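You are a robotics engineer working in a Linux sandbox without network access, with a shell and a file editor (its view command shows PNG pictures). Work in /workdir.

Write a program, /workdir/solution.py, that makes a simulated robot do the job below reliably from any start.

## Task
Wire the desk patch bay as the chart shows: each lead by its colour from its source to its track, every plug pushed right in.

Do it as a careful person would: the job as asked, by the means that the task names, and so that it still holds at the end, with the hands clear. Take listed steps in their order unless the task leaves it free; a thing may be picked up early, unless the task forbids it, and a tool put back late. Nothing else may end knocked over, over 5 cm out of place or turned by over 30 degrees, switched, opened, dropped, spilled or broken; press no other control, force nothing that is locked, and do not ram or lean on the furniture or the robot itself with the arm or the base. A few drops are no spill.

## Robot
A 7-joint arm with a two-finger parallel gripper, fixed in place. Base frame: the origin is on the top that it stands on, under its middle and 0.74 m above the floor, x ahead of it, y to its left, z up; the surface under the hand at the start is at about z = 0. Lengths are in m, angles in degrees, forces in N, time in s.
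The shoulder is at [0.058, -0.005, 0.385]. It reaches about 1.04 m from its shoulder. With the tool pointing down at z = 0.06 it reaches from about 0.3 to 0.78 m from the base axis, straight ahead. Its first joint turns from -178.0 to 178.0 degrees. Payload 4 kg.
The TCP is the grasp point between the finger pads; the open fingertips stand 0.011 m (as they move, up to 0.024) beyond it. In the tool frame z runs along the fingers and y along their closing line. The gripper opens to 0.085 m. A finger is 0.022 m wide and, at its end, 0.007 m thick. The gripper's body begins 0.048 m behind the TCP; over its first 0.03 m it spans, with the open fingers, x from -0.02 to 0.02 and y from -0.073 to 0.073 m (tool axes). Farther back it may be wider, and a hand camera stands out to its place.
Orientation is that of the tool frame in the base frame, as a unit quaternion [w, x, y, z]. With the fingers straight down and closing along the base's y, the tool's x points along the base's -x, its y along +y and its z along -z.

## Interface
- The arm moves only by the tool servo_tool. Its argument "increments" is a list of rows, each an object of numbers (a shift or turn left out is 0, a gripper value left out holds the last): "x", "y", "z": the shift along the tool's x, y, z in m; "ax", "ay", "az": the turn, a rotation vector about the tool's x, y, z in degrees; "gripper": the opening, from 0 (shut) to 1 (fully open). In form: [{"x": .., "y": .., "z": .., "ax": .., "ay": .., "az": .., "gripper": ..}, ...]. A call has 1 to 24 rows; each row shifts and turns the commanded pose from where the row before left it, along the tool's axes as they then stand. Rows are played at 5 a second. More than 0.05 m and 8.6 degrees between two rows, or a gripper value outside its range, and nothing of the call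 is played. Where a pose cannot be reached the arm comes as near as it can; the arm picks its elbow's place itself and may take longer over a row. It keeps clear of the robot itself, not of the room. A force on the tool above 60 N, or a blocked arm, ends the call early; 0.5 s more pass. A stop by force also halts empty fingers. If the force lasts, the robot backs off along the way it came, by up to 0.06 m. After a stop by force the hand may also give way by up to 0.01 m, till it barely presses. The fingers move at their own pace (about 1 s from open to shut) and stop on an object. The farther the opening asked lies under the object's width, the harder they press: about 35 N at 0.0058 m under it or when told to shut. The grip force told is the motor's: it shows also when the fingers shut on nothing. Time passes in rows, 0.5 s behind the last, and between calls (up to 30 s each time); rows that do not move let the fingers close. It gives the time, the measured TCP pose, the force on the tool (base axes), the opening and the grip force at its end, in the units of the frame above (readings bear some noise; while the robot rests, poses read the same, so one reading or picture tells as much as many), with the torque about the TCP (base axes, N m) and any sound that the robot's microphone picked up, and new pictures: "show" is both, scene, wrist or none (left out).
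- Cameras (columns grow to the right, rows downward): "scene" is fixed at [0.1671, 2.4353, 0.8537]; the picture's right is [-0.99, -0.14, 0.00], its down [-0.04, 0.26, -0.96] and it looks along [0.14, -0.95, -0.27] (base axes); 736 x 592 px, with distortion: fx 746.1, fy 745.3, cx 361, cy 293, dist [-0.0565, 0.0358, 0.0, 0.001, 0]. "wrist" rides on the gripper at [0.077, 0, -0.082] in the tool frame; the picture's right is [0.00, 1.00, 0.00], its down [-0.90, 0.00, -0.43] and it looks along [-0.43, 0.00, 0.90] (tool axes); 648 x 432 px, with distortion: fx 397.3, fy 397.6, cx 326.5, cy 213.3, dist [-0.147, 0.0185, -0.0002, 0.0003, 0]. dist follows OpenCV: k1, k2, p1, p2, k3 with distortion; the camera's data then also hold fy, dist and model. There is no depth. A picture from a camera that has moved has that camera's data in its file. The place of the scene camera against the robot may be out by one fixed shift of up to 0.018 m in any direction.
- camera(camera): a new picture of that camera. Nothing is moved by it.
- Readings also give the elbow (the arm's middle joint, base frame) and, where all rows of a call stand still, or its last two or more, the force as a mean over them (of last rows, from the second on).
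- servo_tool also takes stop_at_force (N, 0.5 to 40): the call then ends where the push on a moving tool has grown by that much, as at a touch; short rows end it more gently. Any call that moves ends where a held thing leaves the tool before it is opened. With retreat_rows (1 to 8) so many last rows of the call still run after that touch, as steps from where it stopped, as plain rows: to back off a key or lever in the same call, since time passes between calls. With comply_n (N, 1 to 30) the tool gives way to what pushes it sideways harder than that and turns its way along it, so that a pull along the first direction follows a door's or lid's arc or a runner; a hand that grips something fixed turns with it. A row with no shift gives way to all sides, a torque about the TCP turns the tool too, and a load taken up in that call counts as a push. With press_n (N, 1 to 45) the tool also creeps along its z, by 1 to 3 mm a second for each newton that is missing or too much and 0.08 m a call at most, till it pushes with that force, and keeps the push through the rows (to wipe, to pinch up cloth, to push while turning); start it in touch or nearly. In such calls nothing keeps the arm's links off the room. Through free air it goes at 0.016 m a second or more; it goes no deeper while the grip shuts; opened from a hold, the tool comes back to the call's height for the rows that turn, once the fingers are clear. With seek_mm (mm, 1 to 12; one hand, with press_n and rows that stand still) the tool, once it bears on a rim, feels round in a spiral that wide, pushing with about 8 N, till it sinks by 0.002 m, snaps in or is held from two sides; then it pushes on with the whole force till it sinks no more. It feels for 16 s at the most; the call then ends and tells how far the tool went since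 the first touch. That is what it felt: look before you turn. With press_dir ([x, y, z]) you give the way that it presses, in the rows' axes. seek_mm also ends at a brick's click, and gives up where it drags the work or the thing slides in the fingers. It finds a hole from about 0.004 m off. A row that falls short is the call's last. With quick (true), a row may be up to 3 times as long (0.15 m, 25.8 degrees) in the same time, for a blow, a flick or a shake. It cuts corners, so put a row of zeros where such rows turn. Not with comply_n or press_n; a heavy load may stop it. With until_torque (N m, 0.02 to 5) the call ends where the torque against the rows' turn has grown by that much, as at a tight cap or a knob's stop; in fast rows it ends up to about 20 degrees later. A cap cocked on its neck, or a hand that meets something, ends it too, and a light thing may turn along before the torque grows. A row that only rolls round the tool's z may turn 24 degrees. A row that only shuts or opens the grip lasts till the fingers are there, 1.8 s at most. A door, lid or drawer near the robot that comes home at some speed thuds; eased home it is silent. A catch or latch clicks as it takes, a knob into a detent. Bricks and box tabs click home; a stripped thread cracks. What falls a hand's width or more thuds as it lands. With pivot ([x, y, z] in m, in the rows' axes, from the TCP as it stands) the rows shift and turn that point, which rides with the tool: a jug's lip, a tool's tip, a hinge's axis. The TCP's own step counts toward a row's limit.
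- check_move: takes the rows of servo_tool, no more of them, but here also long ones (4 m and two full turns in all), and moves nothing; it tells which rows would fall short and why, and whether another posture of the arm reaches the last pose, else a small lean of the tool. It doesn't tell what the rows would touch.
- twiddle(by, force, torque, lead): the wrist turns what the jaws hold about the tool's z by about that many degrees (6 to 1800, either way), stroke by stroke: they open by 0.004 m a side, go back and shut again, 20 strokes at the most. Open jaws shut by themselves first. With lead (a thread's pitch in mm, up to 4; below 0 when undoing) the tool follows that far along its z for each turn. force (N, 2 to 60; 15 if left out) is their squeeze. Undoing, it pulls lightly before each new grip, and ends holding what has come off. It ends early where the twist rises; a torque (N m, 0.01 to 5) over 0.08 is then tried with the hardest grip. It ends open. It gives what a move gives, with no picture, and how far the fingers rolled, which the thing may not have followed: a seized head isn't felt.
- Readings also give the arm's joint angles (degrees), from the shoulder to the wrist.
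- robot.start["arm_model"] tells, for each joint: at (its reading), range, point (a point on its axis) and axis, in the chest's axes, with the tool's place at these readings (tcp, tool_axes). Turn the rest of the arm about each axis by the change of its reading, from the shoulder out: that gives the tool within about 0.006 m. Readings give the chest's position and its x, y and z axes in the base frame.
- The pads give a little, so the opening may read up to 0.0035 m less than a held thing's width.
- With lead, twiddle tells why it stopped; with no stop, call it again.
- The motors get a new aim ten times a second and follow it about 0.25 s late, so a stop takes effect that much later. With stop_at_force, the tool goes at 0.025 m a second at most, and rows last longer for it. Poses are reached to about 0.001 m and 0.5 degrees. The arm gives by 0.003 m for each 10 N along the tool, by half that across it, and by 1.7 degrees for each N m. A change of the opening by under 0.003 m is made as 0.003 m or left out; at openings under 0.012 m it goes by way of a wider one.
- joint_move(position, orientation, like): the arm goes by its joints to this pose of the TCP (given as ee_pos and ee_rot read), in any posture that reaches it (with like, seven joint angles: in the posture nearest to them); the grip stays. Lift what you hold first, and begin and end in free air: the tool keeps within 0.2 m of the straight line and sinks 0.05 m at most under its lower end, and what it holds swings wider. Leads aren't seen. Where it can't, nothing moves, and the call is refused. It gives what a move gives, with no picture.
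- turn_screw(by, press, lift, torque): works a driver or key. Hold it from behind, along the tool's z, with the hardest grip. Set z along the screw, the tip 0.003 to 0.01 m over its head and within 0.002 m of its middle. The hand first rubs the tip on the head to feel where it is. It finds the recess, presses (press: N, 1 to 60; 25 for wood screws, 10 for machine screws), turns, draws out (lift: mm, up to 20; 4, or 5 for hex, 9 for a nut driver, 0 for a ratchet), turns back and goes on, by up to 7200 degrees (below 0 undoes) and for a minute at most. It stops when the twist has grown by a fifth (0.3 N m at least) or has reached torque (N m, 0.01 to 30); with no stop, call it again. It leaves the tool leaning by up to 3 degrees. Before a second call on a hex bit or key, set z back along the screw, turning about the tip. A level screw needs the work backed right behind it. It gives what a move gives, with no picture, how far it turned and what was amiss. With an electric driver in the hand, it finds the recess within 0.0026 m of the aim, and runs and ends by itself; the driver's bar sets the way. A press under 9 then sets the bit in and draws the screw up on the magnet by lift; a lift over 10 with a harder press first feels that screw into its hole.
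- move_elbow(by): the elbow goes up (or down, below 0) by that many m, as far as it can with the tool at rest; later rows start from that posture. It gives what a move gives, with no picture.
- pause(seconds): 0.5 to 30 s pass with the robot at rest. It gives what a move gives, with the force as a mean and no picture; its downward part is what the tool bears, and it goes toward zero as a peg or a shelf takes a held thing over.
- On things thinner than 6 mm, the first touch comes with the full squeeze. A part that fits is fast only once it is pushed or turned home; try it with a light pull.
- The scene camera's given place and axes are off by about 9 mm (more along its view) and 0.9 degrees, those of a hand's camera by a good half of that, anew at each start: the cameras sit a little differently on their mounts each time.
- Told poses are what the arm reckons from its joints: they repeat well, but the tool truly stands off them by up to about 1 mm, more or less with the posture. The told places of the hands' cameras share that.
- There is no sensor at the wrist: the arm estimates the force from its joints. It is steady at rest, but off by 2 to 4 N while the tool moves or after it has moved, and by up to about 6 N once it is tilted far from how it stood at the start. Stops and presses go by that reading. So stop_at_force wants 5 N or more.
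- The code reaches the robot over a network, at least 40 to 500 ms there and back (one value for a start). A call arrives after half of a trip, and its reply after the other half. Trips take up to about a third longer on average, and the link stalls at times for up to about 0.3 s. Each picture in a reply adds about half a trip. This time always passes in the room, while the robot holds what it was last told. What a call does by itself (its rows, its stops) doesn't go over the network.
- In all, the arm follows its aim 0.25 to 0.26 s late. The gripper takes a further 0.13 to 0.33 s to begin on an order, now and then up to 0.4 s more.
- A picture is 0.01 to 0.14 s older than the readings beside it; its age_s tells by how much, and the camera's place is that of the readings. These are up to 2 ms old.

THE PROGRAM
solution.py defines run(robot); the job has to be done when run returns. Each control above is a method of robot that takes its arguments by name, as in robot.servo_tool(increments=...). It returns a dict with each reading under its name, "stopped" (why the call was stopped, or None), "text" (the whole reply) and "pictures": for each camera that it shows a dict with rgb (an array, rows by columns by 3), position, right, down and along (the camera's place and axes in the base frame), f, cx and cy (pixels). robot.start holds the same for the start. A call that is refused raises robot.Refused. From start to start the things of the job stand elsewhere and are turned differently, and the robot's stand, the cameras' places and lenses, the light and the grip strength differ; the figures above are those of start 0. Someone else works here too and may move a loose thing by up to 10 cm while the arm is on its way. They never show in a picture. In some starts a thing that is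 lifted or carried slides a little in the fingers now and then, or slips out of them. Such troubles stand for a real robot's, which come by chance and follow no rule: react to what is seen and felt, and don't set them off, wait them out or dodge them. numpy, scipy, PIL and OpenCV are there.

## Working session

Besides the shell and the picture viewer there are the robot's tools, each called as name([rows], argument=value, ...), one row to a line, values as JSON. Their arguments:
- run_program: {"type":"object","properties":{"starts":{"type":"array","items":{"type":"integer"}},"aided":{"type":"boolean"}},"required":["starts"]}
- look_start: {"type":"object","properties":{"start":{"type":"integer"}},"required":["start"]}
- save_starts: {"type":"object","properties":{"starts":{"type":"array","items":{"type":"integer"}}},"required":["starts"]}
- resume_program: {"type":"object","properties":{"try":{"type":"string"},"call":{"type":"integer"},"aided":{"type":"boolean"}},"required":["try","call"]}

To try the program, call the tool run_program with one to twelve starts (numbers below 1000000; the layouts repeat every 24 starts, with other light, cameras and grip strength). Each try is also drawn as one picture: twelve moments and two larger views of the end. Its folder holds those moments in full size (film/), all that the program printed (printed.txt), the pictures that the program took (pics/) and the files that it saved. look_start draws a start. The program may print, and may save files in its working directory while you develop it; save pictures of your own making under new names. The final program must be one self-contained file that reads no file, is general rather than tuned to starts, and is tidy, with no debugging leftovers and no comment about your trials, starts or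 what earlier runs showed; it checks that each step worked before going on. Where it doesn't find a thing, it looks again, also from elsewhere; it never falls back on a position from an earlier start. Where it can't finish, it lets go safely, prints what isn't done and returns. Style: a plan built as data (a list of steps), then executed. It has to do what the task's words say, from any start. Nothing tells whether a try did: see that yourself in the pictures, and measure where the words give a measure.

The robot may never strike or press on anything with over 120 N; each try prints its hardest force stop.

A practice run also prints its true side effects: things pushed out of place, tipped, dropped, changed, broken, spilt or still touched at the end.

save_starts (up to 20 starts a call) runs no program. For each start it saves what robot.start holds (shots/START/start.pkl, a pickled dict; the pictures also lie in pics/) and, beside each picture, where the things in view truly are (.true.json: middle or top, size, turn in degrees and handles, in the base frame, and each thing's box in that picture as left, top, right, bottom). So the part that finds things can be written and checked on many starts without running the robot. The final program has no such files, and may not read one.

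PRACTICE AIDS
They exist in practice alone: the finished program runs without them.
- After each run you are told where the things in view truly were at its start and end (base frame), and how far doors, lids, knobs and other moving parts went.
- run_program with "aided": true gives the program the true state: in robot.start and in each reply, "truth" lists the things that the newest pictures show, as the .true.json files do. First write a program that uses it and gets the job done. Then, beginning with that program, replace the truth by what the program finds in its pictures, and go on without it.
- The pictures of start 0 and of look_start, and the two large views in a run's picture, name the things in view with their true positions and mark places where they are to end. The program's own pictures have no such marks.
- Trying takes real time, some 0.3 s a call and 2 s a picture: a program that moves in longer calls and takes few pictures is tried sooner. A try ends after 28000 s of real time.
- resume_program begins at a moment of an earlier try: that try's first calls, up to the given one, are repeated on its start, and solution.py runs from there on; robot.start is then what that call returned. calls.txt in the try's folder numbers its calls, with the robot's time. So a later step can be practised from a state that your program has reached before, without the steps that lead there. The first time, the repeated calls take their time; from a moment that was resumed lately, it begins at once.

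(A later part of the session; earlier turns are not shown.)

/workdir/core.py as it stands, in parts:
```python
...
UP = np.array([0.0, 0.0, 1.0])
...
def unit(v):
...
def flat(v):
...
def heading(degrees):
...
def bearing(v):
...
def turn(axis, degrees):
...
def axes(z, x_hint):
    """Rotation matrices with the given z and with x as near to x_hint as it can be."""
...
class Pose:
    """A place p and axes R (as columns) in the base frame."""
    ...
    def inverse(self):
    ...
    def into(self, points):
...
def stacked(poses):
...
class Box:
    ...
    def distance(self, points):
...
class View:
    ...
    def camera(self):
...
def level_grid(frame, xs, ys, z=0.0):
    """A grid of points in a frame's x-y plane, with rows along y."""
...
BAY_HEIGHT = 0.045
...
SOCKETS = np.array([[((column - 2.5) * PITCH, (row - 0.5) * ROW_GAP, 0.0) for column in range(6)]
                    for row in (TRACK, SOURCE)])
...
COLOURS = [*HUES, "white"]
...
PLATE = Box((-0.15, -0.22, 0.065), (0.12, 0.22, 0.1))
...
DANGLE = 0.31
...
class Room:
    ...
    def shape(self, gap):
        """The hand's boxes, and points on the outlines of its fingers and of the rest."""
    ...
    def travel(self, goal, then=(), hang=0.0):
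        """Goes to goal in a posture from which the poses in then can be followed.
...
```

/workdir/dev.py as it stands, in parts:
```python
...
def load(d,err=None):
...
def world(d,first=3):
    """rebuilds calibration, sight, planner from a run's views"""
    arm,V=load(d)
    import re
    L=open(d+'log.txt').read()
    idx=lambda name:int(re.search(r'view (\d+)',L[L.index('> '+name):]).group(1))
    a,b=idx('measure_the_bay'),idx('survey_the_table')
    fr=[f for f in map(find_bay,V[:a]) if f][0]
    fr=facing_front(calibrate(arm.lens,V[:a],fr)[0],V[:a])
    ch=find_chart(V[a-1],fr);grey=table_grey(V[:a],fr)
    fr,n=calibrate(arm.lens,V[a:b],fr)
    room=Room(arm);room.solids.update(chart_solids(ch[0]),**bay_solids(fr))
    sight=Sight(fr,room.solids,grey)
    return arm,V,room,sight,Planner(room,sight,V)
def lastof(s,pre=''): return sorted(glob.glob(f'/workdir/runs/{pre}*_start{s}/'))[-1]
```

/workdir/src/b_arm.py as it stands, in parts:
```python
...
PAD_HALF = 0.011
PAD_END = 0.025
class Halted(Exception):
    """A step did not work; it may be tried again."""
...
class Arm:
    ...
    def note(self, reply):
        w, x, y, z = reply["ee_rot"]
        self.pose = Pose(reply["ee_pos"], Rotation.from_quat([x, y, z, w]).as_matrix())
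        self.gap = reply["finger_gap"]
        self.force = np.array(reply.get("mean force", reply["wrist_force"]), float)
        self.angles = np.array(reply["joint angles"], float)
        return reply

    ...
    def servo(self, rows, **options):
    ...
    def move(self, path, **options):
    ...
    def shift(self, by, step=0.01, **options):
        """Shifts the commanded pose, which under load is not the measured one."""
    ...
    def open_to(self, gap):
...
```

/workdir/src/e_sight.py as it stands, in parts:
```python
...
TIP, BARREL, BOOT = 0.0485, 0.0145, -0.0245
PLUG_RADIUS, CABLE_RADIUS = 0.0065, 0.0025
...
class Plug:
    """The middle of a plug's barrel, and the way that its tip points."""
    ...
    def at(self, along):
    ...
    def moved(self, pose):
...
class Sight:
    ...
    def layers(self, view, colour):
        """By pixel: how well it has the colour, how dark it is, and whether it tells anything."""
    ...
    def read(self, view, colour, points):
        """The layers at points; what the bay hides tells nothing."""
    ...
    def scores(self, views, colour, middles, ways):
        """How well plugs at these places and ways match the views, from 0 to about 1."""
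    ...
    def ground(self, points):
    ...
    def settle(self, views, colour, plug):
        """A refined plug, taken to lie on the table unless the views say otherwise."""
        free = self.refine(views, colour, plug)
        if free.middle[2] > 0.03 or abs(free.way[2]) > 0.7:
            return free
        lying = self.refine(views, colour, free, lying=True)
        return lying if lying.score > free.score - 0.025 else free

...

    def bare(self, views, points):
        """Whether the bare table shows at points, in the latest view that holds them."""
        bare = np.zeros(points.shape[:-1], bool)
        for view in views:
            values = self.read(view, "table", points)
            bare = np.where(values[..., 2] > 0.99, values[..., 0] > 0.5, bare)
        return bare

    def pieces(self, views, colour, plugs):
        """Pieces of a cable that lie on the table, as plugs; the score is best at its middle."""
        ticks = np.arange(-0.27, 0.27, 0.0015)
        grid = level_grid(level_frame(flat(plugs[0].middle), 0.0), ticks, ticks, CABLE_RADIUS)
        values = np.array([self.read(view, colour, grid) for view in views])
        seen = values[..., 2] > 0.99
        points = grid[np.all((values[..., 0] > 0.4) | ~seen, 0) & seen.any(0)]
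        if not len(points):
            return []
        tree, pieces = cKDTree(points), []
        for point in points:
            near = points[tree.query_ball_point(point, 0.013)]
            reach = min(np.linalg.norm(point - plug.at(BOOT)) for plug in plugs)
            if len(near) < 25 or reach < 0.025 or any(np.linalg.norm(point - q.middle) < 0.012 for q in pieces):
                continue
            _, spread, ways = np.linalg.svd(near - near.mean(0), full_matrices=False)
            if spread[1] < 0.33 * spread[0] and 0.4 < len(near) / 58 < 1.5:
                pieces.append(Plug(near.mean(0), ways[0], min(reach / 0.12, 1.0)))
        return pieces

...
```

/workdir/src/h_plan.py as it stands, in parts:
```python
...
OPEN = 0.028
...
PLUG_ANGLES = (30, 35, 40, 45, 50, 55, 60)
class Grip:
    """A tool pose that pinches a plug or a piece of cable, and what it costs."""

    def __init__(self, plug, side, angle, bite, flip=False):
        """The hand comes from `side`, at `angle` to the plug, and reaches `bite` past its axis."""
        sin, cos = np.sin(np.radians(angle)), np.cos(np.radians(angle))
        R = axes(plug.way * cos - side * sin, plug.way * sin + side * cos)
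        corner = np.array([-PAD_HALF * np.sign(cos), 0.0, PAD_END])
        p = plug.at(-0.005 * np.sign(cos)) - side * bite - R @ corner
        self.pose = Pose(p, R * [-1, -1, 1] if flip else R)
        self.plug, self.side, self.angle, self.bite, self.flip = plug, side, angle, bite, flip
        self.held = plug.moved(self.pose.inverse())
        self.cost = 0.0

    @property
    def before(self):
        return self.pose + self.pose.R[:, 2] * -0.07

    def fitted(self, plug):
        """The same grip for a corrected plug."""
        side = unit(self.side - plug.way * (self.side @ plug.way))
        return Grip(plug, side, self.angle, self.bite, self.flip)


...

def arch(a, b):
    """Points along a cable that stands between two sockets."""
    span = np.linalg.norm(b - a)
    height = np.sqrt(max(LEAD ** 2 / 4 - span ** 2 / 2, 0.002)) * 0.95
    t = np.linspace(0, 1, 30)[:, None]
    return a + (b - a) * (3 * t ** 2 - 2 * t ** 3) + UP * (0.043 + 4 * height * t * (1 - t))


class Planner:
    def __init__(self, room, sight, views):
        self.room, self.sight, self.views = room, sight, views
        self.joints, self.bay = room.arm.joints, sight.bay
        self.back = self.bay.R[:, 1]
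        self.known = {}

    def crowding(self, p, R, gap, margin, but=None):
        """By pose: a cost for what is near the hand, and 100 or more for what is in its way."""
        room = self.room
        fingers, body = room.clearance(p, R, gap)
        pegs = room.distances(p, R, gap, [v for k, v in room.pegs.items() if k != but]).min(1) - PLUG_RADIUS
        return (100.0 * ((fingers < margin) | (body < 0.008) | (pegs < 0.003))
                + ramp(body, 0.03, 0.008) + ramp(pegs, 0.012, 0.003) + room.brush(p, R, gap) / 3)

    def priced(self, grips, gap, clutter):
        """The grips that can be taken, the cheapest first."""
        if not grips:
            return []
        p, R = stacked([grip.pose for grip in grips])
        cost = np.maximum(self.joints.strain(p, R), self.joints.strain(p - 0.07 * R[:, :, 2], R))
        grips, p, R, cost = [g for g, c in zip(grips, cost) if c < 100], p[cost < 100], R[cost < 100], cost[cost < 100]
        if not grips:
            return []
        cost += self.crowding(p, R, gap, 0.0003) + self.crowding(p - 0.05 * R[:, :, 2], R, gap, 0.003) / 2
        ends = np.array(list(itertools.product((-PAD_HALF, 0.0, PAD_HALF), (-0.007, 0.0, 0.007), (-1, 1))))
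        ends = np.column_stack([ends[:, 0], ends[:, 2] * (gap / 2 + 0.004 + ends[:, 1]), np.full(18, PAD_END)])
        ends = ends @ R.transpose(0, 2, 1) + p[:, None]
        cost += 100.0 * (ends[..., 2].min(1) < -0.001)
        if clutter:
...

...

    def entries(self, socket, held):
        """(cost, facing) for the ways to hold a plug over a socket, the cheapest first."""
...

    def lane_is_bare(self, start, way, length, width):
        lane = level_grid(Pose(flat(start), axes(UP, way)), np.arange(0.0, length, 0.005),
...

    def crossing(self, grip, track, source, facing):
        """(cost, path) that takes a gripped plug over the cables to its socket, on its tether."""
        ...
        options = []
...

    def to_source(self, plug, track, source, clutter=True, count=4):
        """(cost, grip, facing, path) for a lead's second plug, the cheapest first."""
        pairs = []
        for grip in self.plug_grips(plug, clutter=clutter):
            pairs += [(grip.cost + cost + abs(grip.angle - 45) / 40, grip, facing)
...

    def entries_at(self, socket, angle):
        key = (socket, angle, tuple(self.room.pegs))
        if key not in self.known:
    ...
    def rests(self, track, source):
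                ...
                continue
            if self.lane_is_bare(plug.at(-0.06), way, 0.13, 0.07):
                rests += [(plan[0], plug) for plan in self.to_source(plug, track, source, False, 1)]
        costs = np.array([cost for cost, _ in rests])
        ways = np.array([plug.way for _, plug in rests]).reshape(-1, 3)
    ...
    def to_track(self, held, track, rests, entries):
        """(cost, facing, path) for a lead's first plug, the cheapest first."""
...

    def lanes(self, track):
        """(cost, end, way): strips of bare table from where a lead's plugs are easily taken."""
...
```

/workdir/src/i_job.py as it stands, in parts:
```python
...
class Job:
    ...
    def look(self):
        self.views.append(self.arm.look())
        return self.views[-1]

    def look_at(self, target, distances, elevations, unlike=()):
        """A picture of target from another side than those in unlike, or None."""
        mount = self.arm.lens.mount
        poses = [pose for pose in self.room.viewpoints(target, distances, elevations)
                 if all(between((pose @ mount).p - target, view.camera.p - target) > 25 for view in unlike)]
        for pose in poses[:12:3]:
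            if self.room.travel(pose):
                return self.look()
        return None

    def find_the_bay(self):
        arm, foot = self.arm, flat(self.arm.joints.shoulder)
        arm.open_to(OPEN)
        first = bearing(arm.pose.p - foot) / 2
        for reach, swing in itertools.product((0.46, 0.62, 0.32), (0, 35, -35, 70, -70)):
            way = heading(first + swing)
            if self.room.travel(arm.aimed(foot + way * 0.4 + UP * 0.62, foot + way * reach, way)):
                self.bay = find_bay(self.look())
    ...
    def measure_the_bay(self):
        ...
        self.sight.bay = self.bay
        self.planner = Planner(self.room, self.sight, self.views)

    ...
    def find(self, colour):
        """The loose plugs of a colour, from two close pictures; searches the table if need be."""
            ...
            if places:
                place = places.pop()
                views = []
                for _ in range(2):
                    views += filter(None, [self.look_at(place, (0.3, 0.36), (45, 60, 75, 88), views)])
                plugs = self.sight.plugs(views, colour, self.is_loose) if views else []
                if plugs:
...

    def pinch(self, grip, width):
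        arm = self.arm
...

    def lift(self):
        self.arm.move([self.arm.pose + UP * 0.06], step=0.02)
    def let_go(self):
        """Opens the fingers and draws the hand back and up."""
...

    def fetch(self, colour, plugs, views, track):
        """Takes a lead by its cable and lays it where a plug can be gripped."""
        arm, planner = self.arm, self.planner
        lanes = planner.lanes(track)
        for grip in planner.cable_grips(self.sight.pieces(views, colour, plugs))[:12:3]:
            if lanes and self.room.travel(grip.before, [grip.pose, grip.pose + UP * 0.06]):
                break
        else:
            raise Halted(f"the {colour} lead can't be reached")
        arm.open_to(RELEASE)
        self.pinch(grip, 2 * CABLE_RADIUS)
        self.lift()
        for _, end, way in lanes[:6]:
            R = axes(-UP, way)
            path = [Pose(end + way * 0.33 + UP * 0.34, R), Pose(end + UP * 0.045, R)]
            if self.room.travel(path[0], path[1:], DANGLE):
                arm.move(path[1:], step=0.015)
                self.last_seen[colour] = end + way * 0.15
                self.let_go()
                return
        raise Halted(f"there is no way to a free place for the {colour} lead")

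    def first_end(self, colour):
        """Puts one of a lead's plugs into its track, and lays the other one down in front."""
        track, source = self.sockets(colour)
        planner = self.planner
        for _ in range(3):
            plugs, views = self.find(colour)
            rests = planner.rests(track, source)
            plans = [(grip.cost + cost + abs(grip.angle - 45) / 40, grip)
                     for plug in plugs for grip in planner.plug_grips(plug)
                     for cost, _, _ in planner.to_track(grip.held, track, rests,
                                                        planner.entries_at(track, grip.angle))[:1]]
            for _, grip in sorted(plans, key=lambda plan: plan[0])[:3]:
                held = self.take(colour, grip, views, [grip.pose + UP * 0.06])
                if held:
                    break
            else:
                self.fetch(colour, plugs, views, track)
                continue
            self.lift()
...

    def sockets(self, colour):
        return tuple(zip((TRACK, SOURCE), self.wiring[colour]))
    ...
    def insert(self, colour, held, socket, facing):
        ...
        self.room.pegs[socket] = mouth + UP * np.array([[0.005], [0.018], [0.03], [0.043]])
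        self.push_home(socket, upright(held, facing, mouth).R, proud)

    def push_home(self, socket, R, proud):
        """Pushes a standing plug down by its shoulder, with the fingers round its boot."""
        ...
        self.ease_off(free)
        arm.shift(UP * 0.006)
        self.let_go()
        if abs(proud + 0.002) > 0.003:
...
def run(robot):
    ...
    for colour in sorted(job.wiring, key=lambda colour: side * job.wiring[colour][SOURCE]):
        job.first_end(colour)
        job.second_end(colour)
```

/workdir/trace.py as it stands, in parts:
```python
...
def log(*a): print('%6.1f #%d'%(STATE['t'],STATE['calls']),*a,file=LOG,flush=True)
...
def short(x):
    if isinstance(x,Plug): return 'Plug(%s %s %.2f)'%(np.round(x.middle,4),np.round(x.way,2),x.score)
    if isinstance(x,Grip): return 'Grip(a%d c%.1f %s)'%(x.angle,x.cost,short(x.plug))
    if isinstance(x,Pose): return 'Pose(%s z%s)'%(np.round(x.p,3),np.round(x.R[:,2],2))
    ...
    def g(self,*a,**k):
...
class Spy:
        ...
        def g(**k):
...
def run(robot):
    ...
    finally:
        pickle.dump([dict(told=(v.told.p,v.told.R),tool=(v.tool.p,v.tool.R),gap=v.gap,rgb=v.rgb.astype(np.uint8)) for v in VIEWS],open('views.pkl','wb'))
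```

View /workdir/v/m1.png

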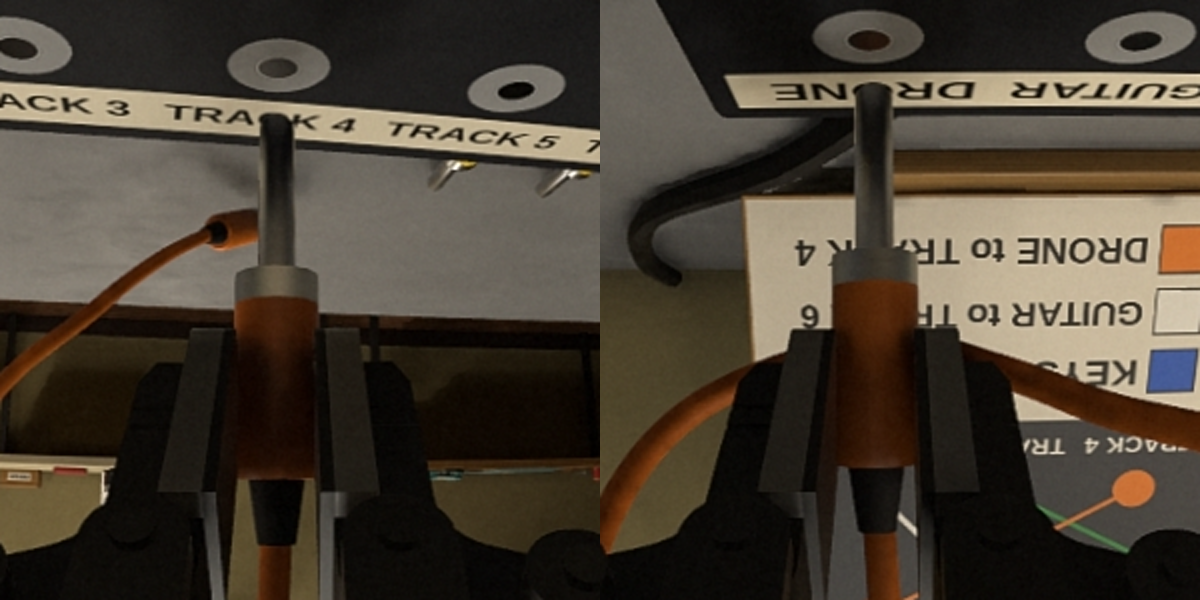

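```bash
cd /workdir && python3 - <<'E'
import re
def sub(f,a,b,n=1):
    s=open(f).read();assert a in s,(f,a);open(f,'w').write(s.replace(a,b,n))
def between(f,a,b,new):
    s=open(f).read();i=s.index(a);j=s.index(b,i) if b else len(s);open(f,'w').write(s[:i]+new+s[j:])
open('ed.py','w').write('''def sub(f,a,b,n=1):
    f='/workdir/src/'+f;s=open(f).read();assert a in s,(f,a);open(f,'w').write(s.replace(a,b,n))
def span(f,a,b,new):
    f='/workdir/src/'+f;s=open(f).read();i=s.index(a);j=s.index(b,i) if b else len(s);open(f,'w').write(s[:i]+new+s[j:])
''')
from ed import *
sub('e_sight.py','lying.score > free.score - 0.025','lying.score > free.score - 0.06')
span('e_sight.py','    def bare(','    def pieces(','''    def bare(self, views, points, but=None):
        """Whether the bare table, or the lead `but`, shows at points in the latest view of them."""
        bare = np.zeros(points.shape[:-1], bool)
        for view in views:
            values = self.read(view, "table", points)
            free = values[..., 0] > 0.5
            if but:
                free |= ndimage.maximum_filter(self.read(view, but, points)[..., 0], 5) > 0.4
            bare = np.where(values[..., 2] > 0.99, free, bare)
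        return bare

    def cable(self, views, colour):
        """Points of a lead above and round the bay, where most of the views agree."""
        found = [np.zeros((0, 3))]
        for view in views:
            rows, columns = np.nonzero(self.layers(view, colour)[::2, ::2, 0] > 0.7)
            if len(rows):
                rays = unit(view.rays(2.0 * np.column_stack([columns, rows])))
                points = (view.camera.p + rays * np.arange(0.1, 0.6, 0.003)[:, None, None]).reshape(-1, 3)
                inside = Box((-0.33, -0.25, -BAY_HEIGHT), (0.33, 0.22, 0.22), self.bay).distance(points) < 0
                found.append(points[inside & (self.solids["bay"].distance(points) > 0)])
        points = np.concatenate(found)
        if len(points):
            values = np.array([self.read(view, colour, points) for view in views])
            agree = np.sum(values[..., 0] > 0.4, 0)
            points = points[(agree >= 3) & (agree >= np.sum(values[..., 2] > 0.5, 0) - 1)]
        _, first, counts = np.unique(np.floor(points / 0.008), axis=0, return_index=True, return_counts=True)
        return points[first[counts > 2]]

''')
sub('b_arm.py','np.array(reply.get("mean force", reply["wrist_force"]), float)','np.array(reply["wrist_force"], float)')

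sub('h_plan.py','return self.pose + self.pose.R[:, 2] * -0.07','return self.pose + (self.side * 0.04 - self.pose.R[:, 2] * 0.03)')
span('h_plan.py','def arch(a, b):','class Planner','')
span('h_plan.py','class Planner:','    def crowding','''class Planner:
    CELL = 0.005

    def __init__(self, room, sight):
        self.room, self.sight = room, sight
        self.joints, self.bay = room.arm.joints, sight.bay
        self.back = self.bay.R[:, 1]
        self.known, self.shunned = {}, []
        self.taken = None

    def map_table(self, views, but=None):
        ticks = np.arange(-0.75, 0.75, self.CELL)
        self.taken = ~self.sight.bare(views, level_grid(self.bay, ticks, ticks, 0.002 - BAY_HEIGHT), but)
        self.known.clear()

    def clutter(self, points):
        """Whether anything but bare table is under these points."""
        cells = np.clip(np.rint((self.bay.into(points) + 0.75) / self.CELL), 0, len(self.taken) - 1)
        return self.taken[cells[..., 1].astype(int), cells[..., 0].astype(int)] | (
            PLATE.distance(flat(points) + UP * 0.08) < 0.03)

    def strip(self, start, way, length, width):
        """The share of a strip of the table that is not bare."""
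        return self.clutter(level_grid(Pose(start, axes(UP, way)), np.arange(0.0, length, 0.007),
                                       np.arange(-width / 2, width / 2, 0.007))).mean()

''')
span('h_plan.py','    def priced','    def entries(','''    def priced(self, grips, gap, views):
        """The grips that can be taken, the cheapest first."""
        if not grips:
            return []
        p, R = stacked([grip.pose for grip in grips])
        before = stacked([grip.before for grip in grips])[0]
        cost = np.maximum(self.joints.strain(p, R), self.joints.strain(before, R)) + [g.cost for g in grips]
        keep = np.argsort(cost)[:min(np.sum(cost < 100), 400)]
        if not len(keep):
            return []
        grips, p, R, before, cost = [grips[k] for k in keep], p[keep], R[keep], before[keep], cost[keep]
        cost += self.crowding(p, R, gap, 0.0003) + self.crowding(before, R, gap, 0.003) / 2
        ends = np.array(list(itertools.product((-PAD_HALF, 0.0, PAD_HALF), (-0.007, 0.0, 0.007), (-1, 1))))
        ends = np.column_stack([ends[:, 0], ends[:, 2] * (gap / 2 + 0.004 + ends[:, 1]), np.full(18, PAD_END)])
        ends = ends @ R.transpose(0, 2, 1) + p[:, None]
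        cost += 100.0 * (ends[..., 2].min(1) < -0.0015)
        if views:
            low = ends[..., 2] < 0.012
            cost += 3 * np.sum(~self.sight.bare(views, flat(ends) + UP * 0.002) & low, 1) / (low.sum(1) + 0.1)
        for pose in self.shunned:
            cost += 3.0 * ((np.linalg.norm(p - pose.p, axis=1) < 0.02) & (R[:, :, 2] @ pose.R[:, 2] > 0.9))
        for grip, value in zip(grips, cost):
            grip.cost = value
        return sorted((grip for grip in grips if grip.cost < 50), key=lambda grip: grip.cost)

    def plug_grips(self, plug, views, angles=PLUG_ANGLES, flips=(False,)):
        top = axes(plug.way, UP + self.back * 1e-3)[:, 0]
        height = plug.middle[2] - self.sight.ground(plug.middle)
        rolls = (0,) if height < 0.009 else np.arange(-180, 180, 20)
        bite = np.clip(height - 0.0008, 0.0057, 0.009)
        grips = [Grip(plug, turn(plug.way, roll) @ top, angle, bite, flip)
                 for roll, angle, flip in itertools.product(rolls, angles, flips)]
        return self.priced([grip for grip in grips if grip.pose.R[2, 2] < -0.3], OPEN, views)

    def any_grips(self, plugs, pieces, views):
        """Grips that are good enough to move a lead: on a plug from any side, or on the cable."""
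        angles, flips = range(30, 151, 15), (False, True)
        grips = []
        for piece, skew, angle, flip in itertools.product(pieces, range(-36, 37, 18), angles, flips):
            skewed = Plug(piece.middle, turn(UP, skew) @ piece.way)
            grips.append(Grip(skewed, UP, angle, CABLE_RADIUS + 0.001, flip, CABLE_RADIUS))
            grips[-1].cost = 1.5 + abs(angle - 90) / 60 + (skew / 36) ** 2 + 2 * (1 - piece.score)
        grips = self.priced(grips, OPEN, views)
        grips += [grip for plug in plugs for grip in self.plug_grips(plug, views, angles, flips)]
        return sorted(grips, key=lambda grip: grip.cost)

''')
sub('h_plan.py','def __init__(self, plug, side, angle, bite, flip=False):','def __init__(self, plug, side, angle, bite, flip=False, radius=PLUG_RADIUS):')
sub('h_plan.py','        self.cost = 0.0\n','        self.radius, self.cost = radius, 0.0\n')
sub('h_plan.py','self.angle, self.bite, self.flip)\n','self.angle, self.bite, self.flip, self.radius)\n')
span('h_plan.py','    def lane_is_bare','    def crossing','')
sub('h_plan.py','def to_source(self, plug, track, source, clutter=True, count=4)','def to_source(self, plug, views, track, source, count=4)')
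sub('h_plan.py','self.plug_grips(plug, clutter=clutter)','self.plug_grips(plug, views)')
sub('h_plan.py','key = (socket, angle, tuple(self.room.pegs))','key = (socket, angle)')
sub('h_plan.py','''            if self.lane_is_bare(plug.at(-0.06), way, 0.13, 0.07):
                rests += [(plan[0], plug) for plan in self.to_source(plug, track, source, False, 1)]
''','''            clutter = self.strip(plug.at(-0.06), way, 0.14, 0.08)
            if clutter < 0.25:
                rests += [(plan[0] + 30 * clutter, plug) for plan in self.to_source(plug, (), track, source, 1)]
''')
span('h_plan.py','    def lanes',None,'''    def lanes(self, grip, track):
        """Paths that lay a gripped lead out on bare table, where a plug is then easily taken."""
        by_plug = grip.radius == PLUG_RADIUS
        angle = np.median([a for a in PLUG_ANGLES if self.entries_at(track, a)] or [45])
        ends = level_grid(self.bay, np.arange(-0.45, 0.46, 0.05), np.arange(-0.3, 0.2, 0.04), -BAY_HEIGHT)
        ends = flat(ends.reshape(-1, 3))
        ends = ends[~self.clutter(ends[:, None] + 0.04 * heading(np.arange(0.0, 360.0, 30.0))).any(1)]
        lanes = []
        for way, twist in itertools.product(heading(np.arange(0.0, 360.0, 22.5)), (180,) if by_plug else (90, -90)):
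            spin = turn(UP, bearing(way) + twist - bearing(grip.plug.way))
            laid = Pose(spin @ (grip.pose.p - grip.plug.middle) + UP * grip.drop_height, spin @ grip.pose.R)
            later = [Plug(way * length + UP * PLUG_RADIUS, turn(UP, skew) @ way) for length, skew in
                     (((0, 170), (0, 190)) if by_plug else itertools.product((0.15, 0.22), (-25, 25)))]
            poses = [laid, laid + (way * 0.33 + UP * 0.36), *(Grip(q, UP, angle, 0.0057).pose for q in later)]
            strain = np.max([self.joints.strain(ends + q.p, np.tile(q.R, (len(ends), 1, 1))) for q in poses], 0)
            for end, cost in zip(ends[strain < 3], strain[strain < 3]):
                clutter = self.strip(end - way * 0.08, way, 0.48 if by_plug else 0.4, 0.13)
                if clutter < 0.1:
                    lanes.append((cost + 30 * clutter, [pose + end for pose in poses]))
        lanes = [(cost + self.crowding(*stacked(poses), OPEN, 0.0003).max(), poses[1::-1])
                 for cost, poses in sorted(lanes, key=lambda lane: lane[0])[:80]]
        return [path for cost, path in sorted(lanes, key=lambda lane: lane[0]) if cost < 50]
''')
sub('h_plan.py','''    def fitted(self''','''    @property
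    def drop_height(self):
        """How high the held thing's middle is let go, with all of it just over the table."""
        return max(self.radius, self.bite) + 0.003 + TIP * abs(self.plug.way[2])

    def fitted(self''')

sub('i_job.py','self.planner = Planner(self.room, self.sight, self.views)','self.planner = Planner(self.room, self.sight)')
sub('i_job.py','''        self.views.append(self.arm.look())
        return self.views[-1]
''','''        self.views.append(self.arm.look())
        return self.views[-1]

    def look_round(self, target, distance, elevations, count):
        """Pictures of target from several sides."""
        views = []
        for _ in range(count):
            views += filter(None, [self.look_at(target, (distance, distance * 1.2), elevations, views)])
        return views

    def map_table(self, but=None):
        self.planner.map_table([view for view in self.views if view.camera.p[2] > 0.2][-16:], but)

    def survey_the_cables(self):
        views = self.look_round(self.bay.p + UP * 0.05, 0.36, (45, 60, 80), 4)
        for colour in self.wiring:
            if any(socket in self.room.pegs for socket in self.sockets(colour)):
                self.room.cords[colour] = self.sight.cable(views, colour)
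        self.planner.known.clear()
''')
sub('i_job.py','''                place = places.pop()
                views = []
                for _ in range(2):
                    views += filter(None, [self.look_at(place, (0.3, 0.36), (45, 60, 75, 88), views)])
''','''                views = self.look_round(places.pop(), 0.3, (45, 60, 75, 88), 2)
''')
span('i_job.py','    def pinch','    def lift','''    def pinch(self, grip):
        arm = self.arm
        self.planner.shunned.append(grip.pose)
        arm.move([grip.pose + grip.side * 0.012], step=0.02)
        free = arm.force
        arm.move([grip.pose], step=0.006)
        arm.move([grip.pose])
        if arm.force[2] - free[2] > 12:
            raise Halted("the fingers came down on something")
        arm.open_to(0.0)
        if not -0.0028 < arm.gap - 2 * grip.radius < 0.0015:
            raise Halted(f"the fingers shut to {arm.gap * 1000:.1f} mm")
        self.planner.shunned.pop()

    def take(self, colour, grip, views, then=()):
        """Checks a grip's place from close by and pinches there; None if the arm can't get there."""
        if not self.room.travel(grip.before, [grip.pose, *then]):
            return None
        view = self.look()
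        if grip.radius == PLUG_RADIUS:
            plug = self.sight.settle([*views, view, view], colour, grip.plug)
            there = self.sight.scores([view], colour, plug.middle[None], plug.way[None])[0] > 0.3
            grip = grip.fitted(plug)
        else:
            across = grip.plug.middle + np.outer(np.arange(-0.008, 0.0081, 0.001), grip.pose.R[:, 1])
            there = self.sight.read(view, colour, across)[:, 0].max() > 0.5
        if not there:
            raise Halted(f"the {colour} lead is not where it was")
        self.pinch(grip)
        grip.held = grip.plug.moved(self.arm.pose.inverse())
        return grip

''')
span('i_job.py','    def fetch','    def sockets','''    def fetch(self, colour, plugs, views, track):
        """Takes a lead any way it can, and lays it where a plug can be gripped for its socket."""
        grips = self.planner.any_grips(plugs, self.sight.pieces(views, colour, plugs), views)
        for grip in grips[:2] + grips[2:20:5]:
            lanes = self.planner.lanes(grip, track)
            if lanes and self.take(colour, grip, views, [grip.pose + UP * 0.06]):
                self.lift()
                return self.lay_down(colour, grip, lanes)
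        raise Halted(f"the {colour} lead can't be reached")

    def lay_down(self, colour, grip, lanes):
        for start, end in lanes[:8]:
            if self.room.travel(start, [end], DANGLE):
                self.arm.servo([{}] * 5)
                self.arm.move([end], step=0.015)
                self.last_seen[colour] = flat(end.out(grip.held.middle) + (start.p - end.p) * (
                    0.2 if grip.radius == PLUG_RADIUS else 0.5))
                return self.let_go()
        raise Halted(f"there is no way to a free place for the {colour} lead")

    def first_end(self, colour):
        """Puts one of a lead's plugs into its track, and lays the other one down in front."""
        track, source = self.sockets(colour)
        planner = self.planner
        self.look_at(self.bay.out((0.0, -0.2, -BAY_HEIGHT)), (0.55,), (65, 85))
        for _ in range(3):
            plugs, views = self.find(colour)
            self.map_table(colour)
            rests = planner.rests(track, source)
            plans = [(grip.cost + cost + abs(grip.angle - 45) / 40, grip)
                     for plug in plugs for grip in planner.plug_grips(plug, views)
                     for cost, _, _ in planner.to_track(grip.held, track, rests,
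                                                        planner.entries_at(track, grip.angle))[:1]]
            for _, grip in sorted(plans, key=lambda plan: plan[0])[:3]:
                grip = self.take(colour, grip, views, [grip.pose + UP * 0.06])
                if grip:
                    break
            else:
                self.fetch(colour, plugs, views, track)
                continue
            self.lift()
            held = grip.held
            for _, facing, path in planner.to_track(held, track, rests, planner.entries(track, held)):
                if self.room.travel(path[0], [*path[1:], path[-1] + UP * -0.04], DANGLE):
                    self.arm.servo([{}] * 8)
                    self.arm.move(path[1:], step=0.015)
                    self.last_seen[colour] = flat(path[0].out(held.at(TIP)) + facing * 0.055 + self.bay.out(SOCKETS[track]) * 0.25) / 1.25
                    return self.insert(colour, held, track, facing)
            raise Halted(f"there is no way to track {track[1] + 1}")
        raise Halted(f"the {colour} plugs can't be gripped")

    def second_end(self, colour):
        """Takes a lead's other plug over to its source."""
        track, source = self.sockets(colour)
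        plugs, views = self.find(colour)
        for _, grip, facing, path in self.planner.to_source(plugs[0], views, track, source):
            grip = self.take(colour, grip, views, [*path, path[-1] + UP * -0.04])
            if grip:
                self.arm.move(path, step=0.02, angle=6)
                self.insert(colour, grip.held, source, facing)
                return self.survey_the_cables()
        raise Halted(f"the second {colour} plug can't be gripped")

''')
sub('i_job.py','''        arm.shift(UP * 0.006)
        self.let_go()''','''        self.let_go()''')
sub('i_job.py','''        self.push_home(socket''','''        self.planner.known.clear()
        self.push_home(socket''')
span('i_job.py','''        job.first_end(colour)
        job.second_end''',None,'''        for step in (job.first_end, job.second_end):
            for _ in range(2):
                try:
                    step(colour)
                    break
                except Halted:
                    job.let_go()
            else:
                break
''')
E
sed -i "s/^hook(Planner,'cable_grips'.*/hook(Planner,'any_grips',lambda s,r,a,t:log('any grips',len(a[1]),short(r),'%.1fs'%t),False)\nhook(Sight,'cable',lambda s,r,a,t:CORDS.append((a[1],r,[VIEWS.index(v) for v in a[0]])),False)\nCORDS=[]/" trace.py
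sed -i "s/^hook(Planner,'lanes'.*/hook(Planner,'lanes',lambda s,r,a,t:log('lanes',len(r),short(r[:1]),'%.1fs'%t),False)/" trace.py
sed -i "s/^        pickle.dump(\[dict/        pickle.dump(CORDS,open('cords.pkl','wb'))\n        pickle.dump([dict/" trace.py
sed -i "s/'Grip(a%d c%.1f %s)'%(x.angle,x.cost,short(x.plug))/'Grip(%s a%d%s c%.1f %s)'%('cable' if x.radius<.004 else '',x.angle,'f'*x.flip,x.cost,short(x.plug))/" trace.py
sed -i 's/Planner(room,sight,V)/Planner(room,sight)/' dev.py
./build.sh trace.py
cat > t8.py <<'E'
from dev import *
import sys
for s in map(int,sys.argv[1:]):
    d=lastof(s,'019')
    arm,V,room,sight,pl=world(d)
    F=pickle.load(open(d+'found.pkl','rb'))
    out=[];t0=time.time()
    for c in COLOURS:
        P=[Plug(*x) for x in F[c][0]];vs=[V[i] for i in F[c][1]]
        G=[g for p in P for g in pl.plug_grips(p,vs)]
        if G: continue
        pl.map_table(V[3:],c)
        G=pl.any_grips(P,sight.pieces(vs,c,P),vs)
        t=c[0]+':'
        if G: g=G[0];t+='%s a%d c%.1f n%d L%d'%('C' if g.radius<.004 else 'P',g.angle,g.cost,len(G),len(pl.lanes(g,(0,2))))
        out.append(t)
    print(s,' | '.join(out),'%.0fs'%(time.time()-t0))
E
python3 t8.py 0 1 2 3 4 5 & python3 t8.py 6 7 8 9 10 11; wait
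```

```text
6 r:C a45 c3.1 n92 L65 | o:P a105 c0.0 n276 L75 | g:C a45 c2.6 n129 L65 | b:C a120 c2.0 n62 L55 9s
7 o:P a135 c0.3 n146 L60 | g:C a60 c2.1 n134 L70 4s
8 r:P a90 c0.0 n396 L75 | g:C a45 c2.6 n102 L66 5s
9 o:P a75 c0.9 n175 L79 | w:P a105 c0.7 n343 L65 4s
10 b:C a135 c2.8 n119 L63 | w:P a120 c0.6 n356 L53 4s
11 g:P a105 c0.0 n387 L65 2s
0 r:P a120 c0.0 n388 L60 | g:C a45 c3.1 n61 L65 | w:C a90 c1.5 n321 L49 7s
1 b:C a45 c3.2 n81 L57 | w:P a150 c1.7 n57 L58 4s
2 y:P a120 c0.0 n349 L58 | b:C a60 c2.2 n161 L68 | w:P a120 c0.6 n347 L65 6s
3 b:C a60 c2.4 n99 L74 | w:P a90 c0.0 n385 L74 4s
4 r:P a90 c0.4 n347 L71 | g:C a45 c2.8 n61 L72 4s
5 r:C a60 c2.6 n150 L71 | o:P a120 c0.0 n146 L58 | g:C a60 c2.5 n140 L70 6s
```

run_program(starts=[1,0], aided=true)

```text
start 1: the program ran to its end; ended at 817 s after 490 calls; force stops 0; side effects: none; picture: runs/020_start1/film.png
truly, at the start (base frame, m): red patch lead middle [0.409, 0.105, 0.003]; red plug middle [0.307, 0.046, 0.006], turned -49.0 degrees; red plug middle [0.336, 0.012, 0.006], turned -49.0 degrees; yellow patch lead middle [0.679, -0.316, 0.003]; yellow plug middle [0.565, -0.319, 0.006], turned -44.0 degrees; yellow plug middle [0.598, -0.35, 0.006], turned -44.0 degrees; green patch lead middle [0.368, 0.213, 0.003]; green plug middle [0.252, 0.19, 0.006], turned -67.0 degrees; green plug middle [0.269, 0.148, 0.006], turned -68.0 degrees; blue patch lead middle [0.818, -0.509, 0.003]; blue plug middle [0.701, -0.523, 0.006], turned -73.0 degrees; blue plug middle [0.714, -0.565, 0.006], turned -73.0 degrees; white patch lead middle [0.932, -0.267, 0.003]; white plug middle [0.824, -0.314, 0.006], turned -55.0 degrees; white plug middle [0.849, -0.351, 0.006], turned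 -55.0 degrees; orange patch lead middle [0.384, -0.049, 0.003]
truly, at the end (base frame, m): red patch lead middle [0.404, 0.103, 0.003]; red plug middle [0.303, 0.045, 0.007], turned -48.0 degrees; red plug middle [0.332, 0.009, 0.007], turned -48.0 degrees; yellow patch lead middle [0.526, -0.004, 0.073]; yellow plug middle [0.469, 0.064, 0.02], turned -174.0 degrees; yellow plug middle [0.48, -0.086, 0.052], turned 132.0 degrees; green patch lead middle [0.355, 0.228, 0.003]; green plug middle [0.244, 0.187, 0.007], turned -58.0 degrees; green plug middle [0.269, 0.148, 0.007], turned -60.0 degrees; blue patch lead middle [0.571, -0.102, 0.117]; blue plug middle [0.627, -0.143, 0.052], turned -174.0 degrees; blue plug middle [0.514, -0.12, 0.052], turned 132.0 degrees; white patch lead middle [0.495, -0.254, 0.007]; white plug middle [0.542, -0.373, 0.007], turned -172.0 degrees; white plug middle [0.502, -0.338, 0.007], turned -122.0 degrees; orange patch lead middle [0.661, -0.166, 0.129]

start 0: the program ran to its end; ended at 894 s after 549 calls; force stops 0; side effects: none; picture: runs/020_start0/film.png
truly, at the start (base frame, m): red patch lead middle [0.79, -0.105, 0.003]; red plug middle [0.743, 0.003, 0.006], turned -146.0 degrees; red plug middle [0.706, -0.022, 0.006], turned -146.0 degrees; yellow patch lead middle [0.29, -0.167, 0.003]; yellow plug middle [0.307, -0.051, 0.006], turned -154.0 degrees; yellow plug middle [0.266, -0.07, 0.006], turned -154.0 degrees; green patch lead middle [0.95, -0.222, 0.003]; green plug middle [0.931, -0.106, 0.006], turned -160.0 degrees; green plug middle [0.889, -0.121, 0.006], turned -160.0 degrees; blue patch lead middle [0.184, -0.148, 0.003]; blue plug middle [0.18, -0.03, 0.006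], turned -167.0 degrees; blue plug middle [0.136, -0.041, 0.006], turned -167.0 degrees; white patch lead middle [0.134, -0.256, 0.004]; white plug middle [0.173, -0.145, 0.007], turned 171.0 degrees; white plug middle [0.13, -0.137, 0.006], turned 171.0 degrees; orange patch lead middle [0.654, -0.148, 0.003]
truly, at the end (base frame, m): red patch lead middle [0.368, -0.123, 0.049]; red plug middle [0.46, -0.123, 0.006], turned -75.0 degrees; red plug middle [0.403, -0.084, 0.016], turned 31.0 degrees; yellow patch lead middle [0.589, -0.236, 0.147]; yellow plug middle [0.6, -0.178, 0.052], turned -11.0 degrees; yellow plug middle [0.552, -0.242, 0.052], turned 86.0 degrees; green patch lead middle [0.371, -0.14, 0.057]; green plug middle [0.408, -0.178, 0.052], turned -179.0 degrees; green plug middle [0.494, -0.133, 0.007], turned -90.0 degrees; blue patch lead middle [0.185, -0.147, 0.003]; blue plug middle [0.186, -0.026, 0.007], turned -169.0 degrees; blue plug middle [0.136, -0.041, 0.007], turned -169.0 degrees; white patch lead middle [0.313, -0.135, 0.07]; white plug middle [0.36, -0.178, 0.052], turned -180.0 degrees; white plug middle [0.422, -0.112, 0.007], turned 103.0 degrees; orange patch lead middle [0.365, -0.099, 0.048]
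```

```bash
cd /workdir && cat > ev.sh <<'E'
#!/bin/bash
# events only
for s in "$@"; do f=$(ls -d runs/*_start$s/log.txt | tail -1); echo == $f
grep -E '> (first_end|second_end|fetch|put_|mend|check)|^ *[0-9.]+ #[0-9]+ (!|STOP|SOUND)|Error|line [0-9]' $f | sed -E 's/\[Plug.*//' | awk '{k=$3 $4; m=$0; sub(/^[^!]*! [a-z_]+ /,"",m); if($3=="!" && m==last) next; last=m; print}' | cut -c1-${W:-130}; done
E
chmod +x ev.sh; ./ev.sh 1 0
```

```text
== runs/020_start1/log.txt
  56.2 #37 > first_end orange 
 124.9 #80 > second_end orange 
 159.7 #101 STOP stopped in row 4: the force on the tool changed by as much as was aske [0.6815, -0.2219, 0.1054] [-1.2, 2.2, 3.3]
 164.4 #102 STOP stopped in row 10: it sank and bears again, or is held from two sides; [0.6802, -0.2246, 0.0863] [-0.4, 2.1, 2.6]
 200.3 #129 > first_end white 
 222.2 #141 > fetch white 
 236.9 #148 ! pinch the fingers shut to 12.8 mm
 241.6 #152 > first_end white 
 253.1 #161 > fetch white 
 339.2 #206 STOP stopped in row 4: the force on the tool changed by as much as was aske [0.6286, -0.2596, 0.1026] [-1.9, 2.5, 2.0]
 358.0 #209 ! insert the white plug did not find its socket
 363.0 #213 > first_end blue 
 374.9 #222 > fetch blue 
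 472.3 #277 > second_end blue 
 526.5 #312 ! push_home the plug did not go home
 531.5 #316 > second_end blue 
 538.2 #322 ! second_end the second blue plug can't be gripped
 545.0 #326 > first_end green 
 569.7 #343 ! first_end there is no way to track 5
 575.3 #347 > first_end green 
 607.2 #366 ! first_end there is no way to track 5
 612.9 #370 > first_end yellow 
 676.4 #410 > second_end yellow 
 711.1 #430 STOP stopped in row 3: the force on the tool changed by as much as was aske [0.5621, -0.0619, 0.1121] [-10.8, -3.6, 0.
 729.1 #432 ! insert the yellow plug did not find its socket
 735.2 #436 > second_end yellow 
 742.3 #442 ! second_end the second yellow plug can't be gripped
 747.8 #446 > first_end red 
 774.7 #463 ! first_end there is no way to track 3
 780.1 #467 > first_end red 
 811.8 #486 ! first_end there is no way to track 3
== runs/020_start0/log.txt
  67.8 #45 > first_end red 
  79.9 #54 > fetch red 
 158.4 #97 STOP stopped in row 4: the force on the tool changed by as much as was aske [0.5041, -0.1994, 0.1031] [0.4, 1.5, -1.8]
 161.8 #98 STOP stopped in row 10: it sank and bears again, or is held from two sides; [0.5042, -0.1996, 0.0858] [-1.5, 2.1, 0.0]
 181.5 #112 > second_end red 
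 200.7 #126 ! pinch the fingers shut to 0.0 mm
 205.5 #130 > second_end red 
 216.7 #139 ! take the red lead is not where it was
 221.8 #143 > first_end yellow 
 281.7 #185 > second_end yellow 
 289.1 #191 ! second_end the second yellow plug can't be gripped
 294.2 #195 > second_end yellow 
 325.2 #214 STOP stopped in row 3: the force on the tool changed by as much as was aske [0.5386, -0.2527, 0.1066] [1.6, 2.7, -0.4]
 333.5 #215 STOP stopped in row 10: it sank and bears again, or is held from two sides; [0.5406, -0.2522, 0.0989] [3.6, 1.8, -4.6]
 365.6 #241 > first_end green 
 377.7 #250 > fetch green 
 474.5 #306 > second_end green 
 481.4 #312 ! second_end the second green plug can't be gripped
 486.2 #316 > second_end green 
 502.4 #331 ! second_end the second green plug can't be gripped
 507.6 #335 > first_end blue 
 533.1 #353 ! first_end there is no way to track 2
 539.0 #357 > first_end blue 
 569.2 #376 ! first_end there is no way to track 2
 575.1 #380 > first_end white 
 585.4 #389 > fetch white 
 668.9 #432 STOP stopped in row 3: the force on the tool changed by as much as was aske [0.3594, -0.1985, 0.1051] [0.4, 1.6, -3.3]
 673.5 #433 STOP stopped in row 10: it sank and bears again, or is held from two sides; [0.3598, -0.1998, 0.0873] [-0.1, 2.3, 1.2]
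 691.8 #446 > second_end white 
 698.7 #452 ! second_end the second white plug can't be gripped
 703.8 #456 > second_end white 
 731.7 #473 ! pinch the fingers shut to 0.0 mm
 736.8 #477 > first_end orange 
 781.5 #505 STOP stopped in row 4: the force on the tool changed by as much as was aske [0.4547, -0.1996, 0.1014] [0.4, 2.2, -1.5]
 799.5 #507 ! insert the orange plug did not find its socket
 804.1 #511 > first_end orange 
 871.0 #544 STOP stopped in row 3: the force on the tool changed by as much as was aske [0.457, -0.1951, 0.1271] [0.4, 0.1, 2.7]
 888.0 #545 ! insert the orange plug did not find its socket
```

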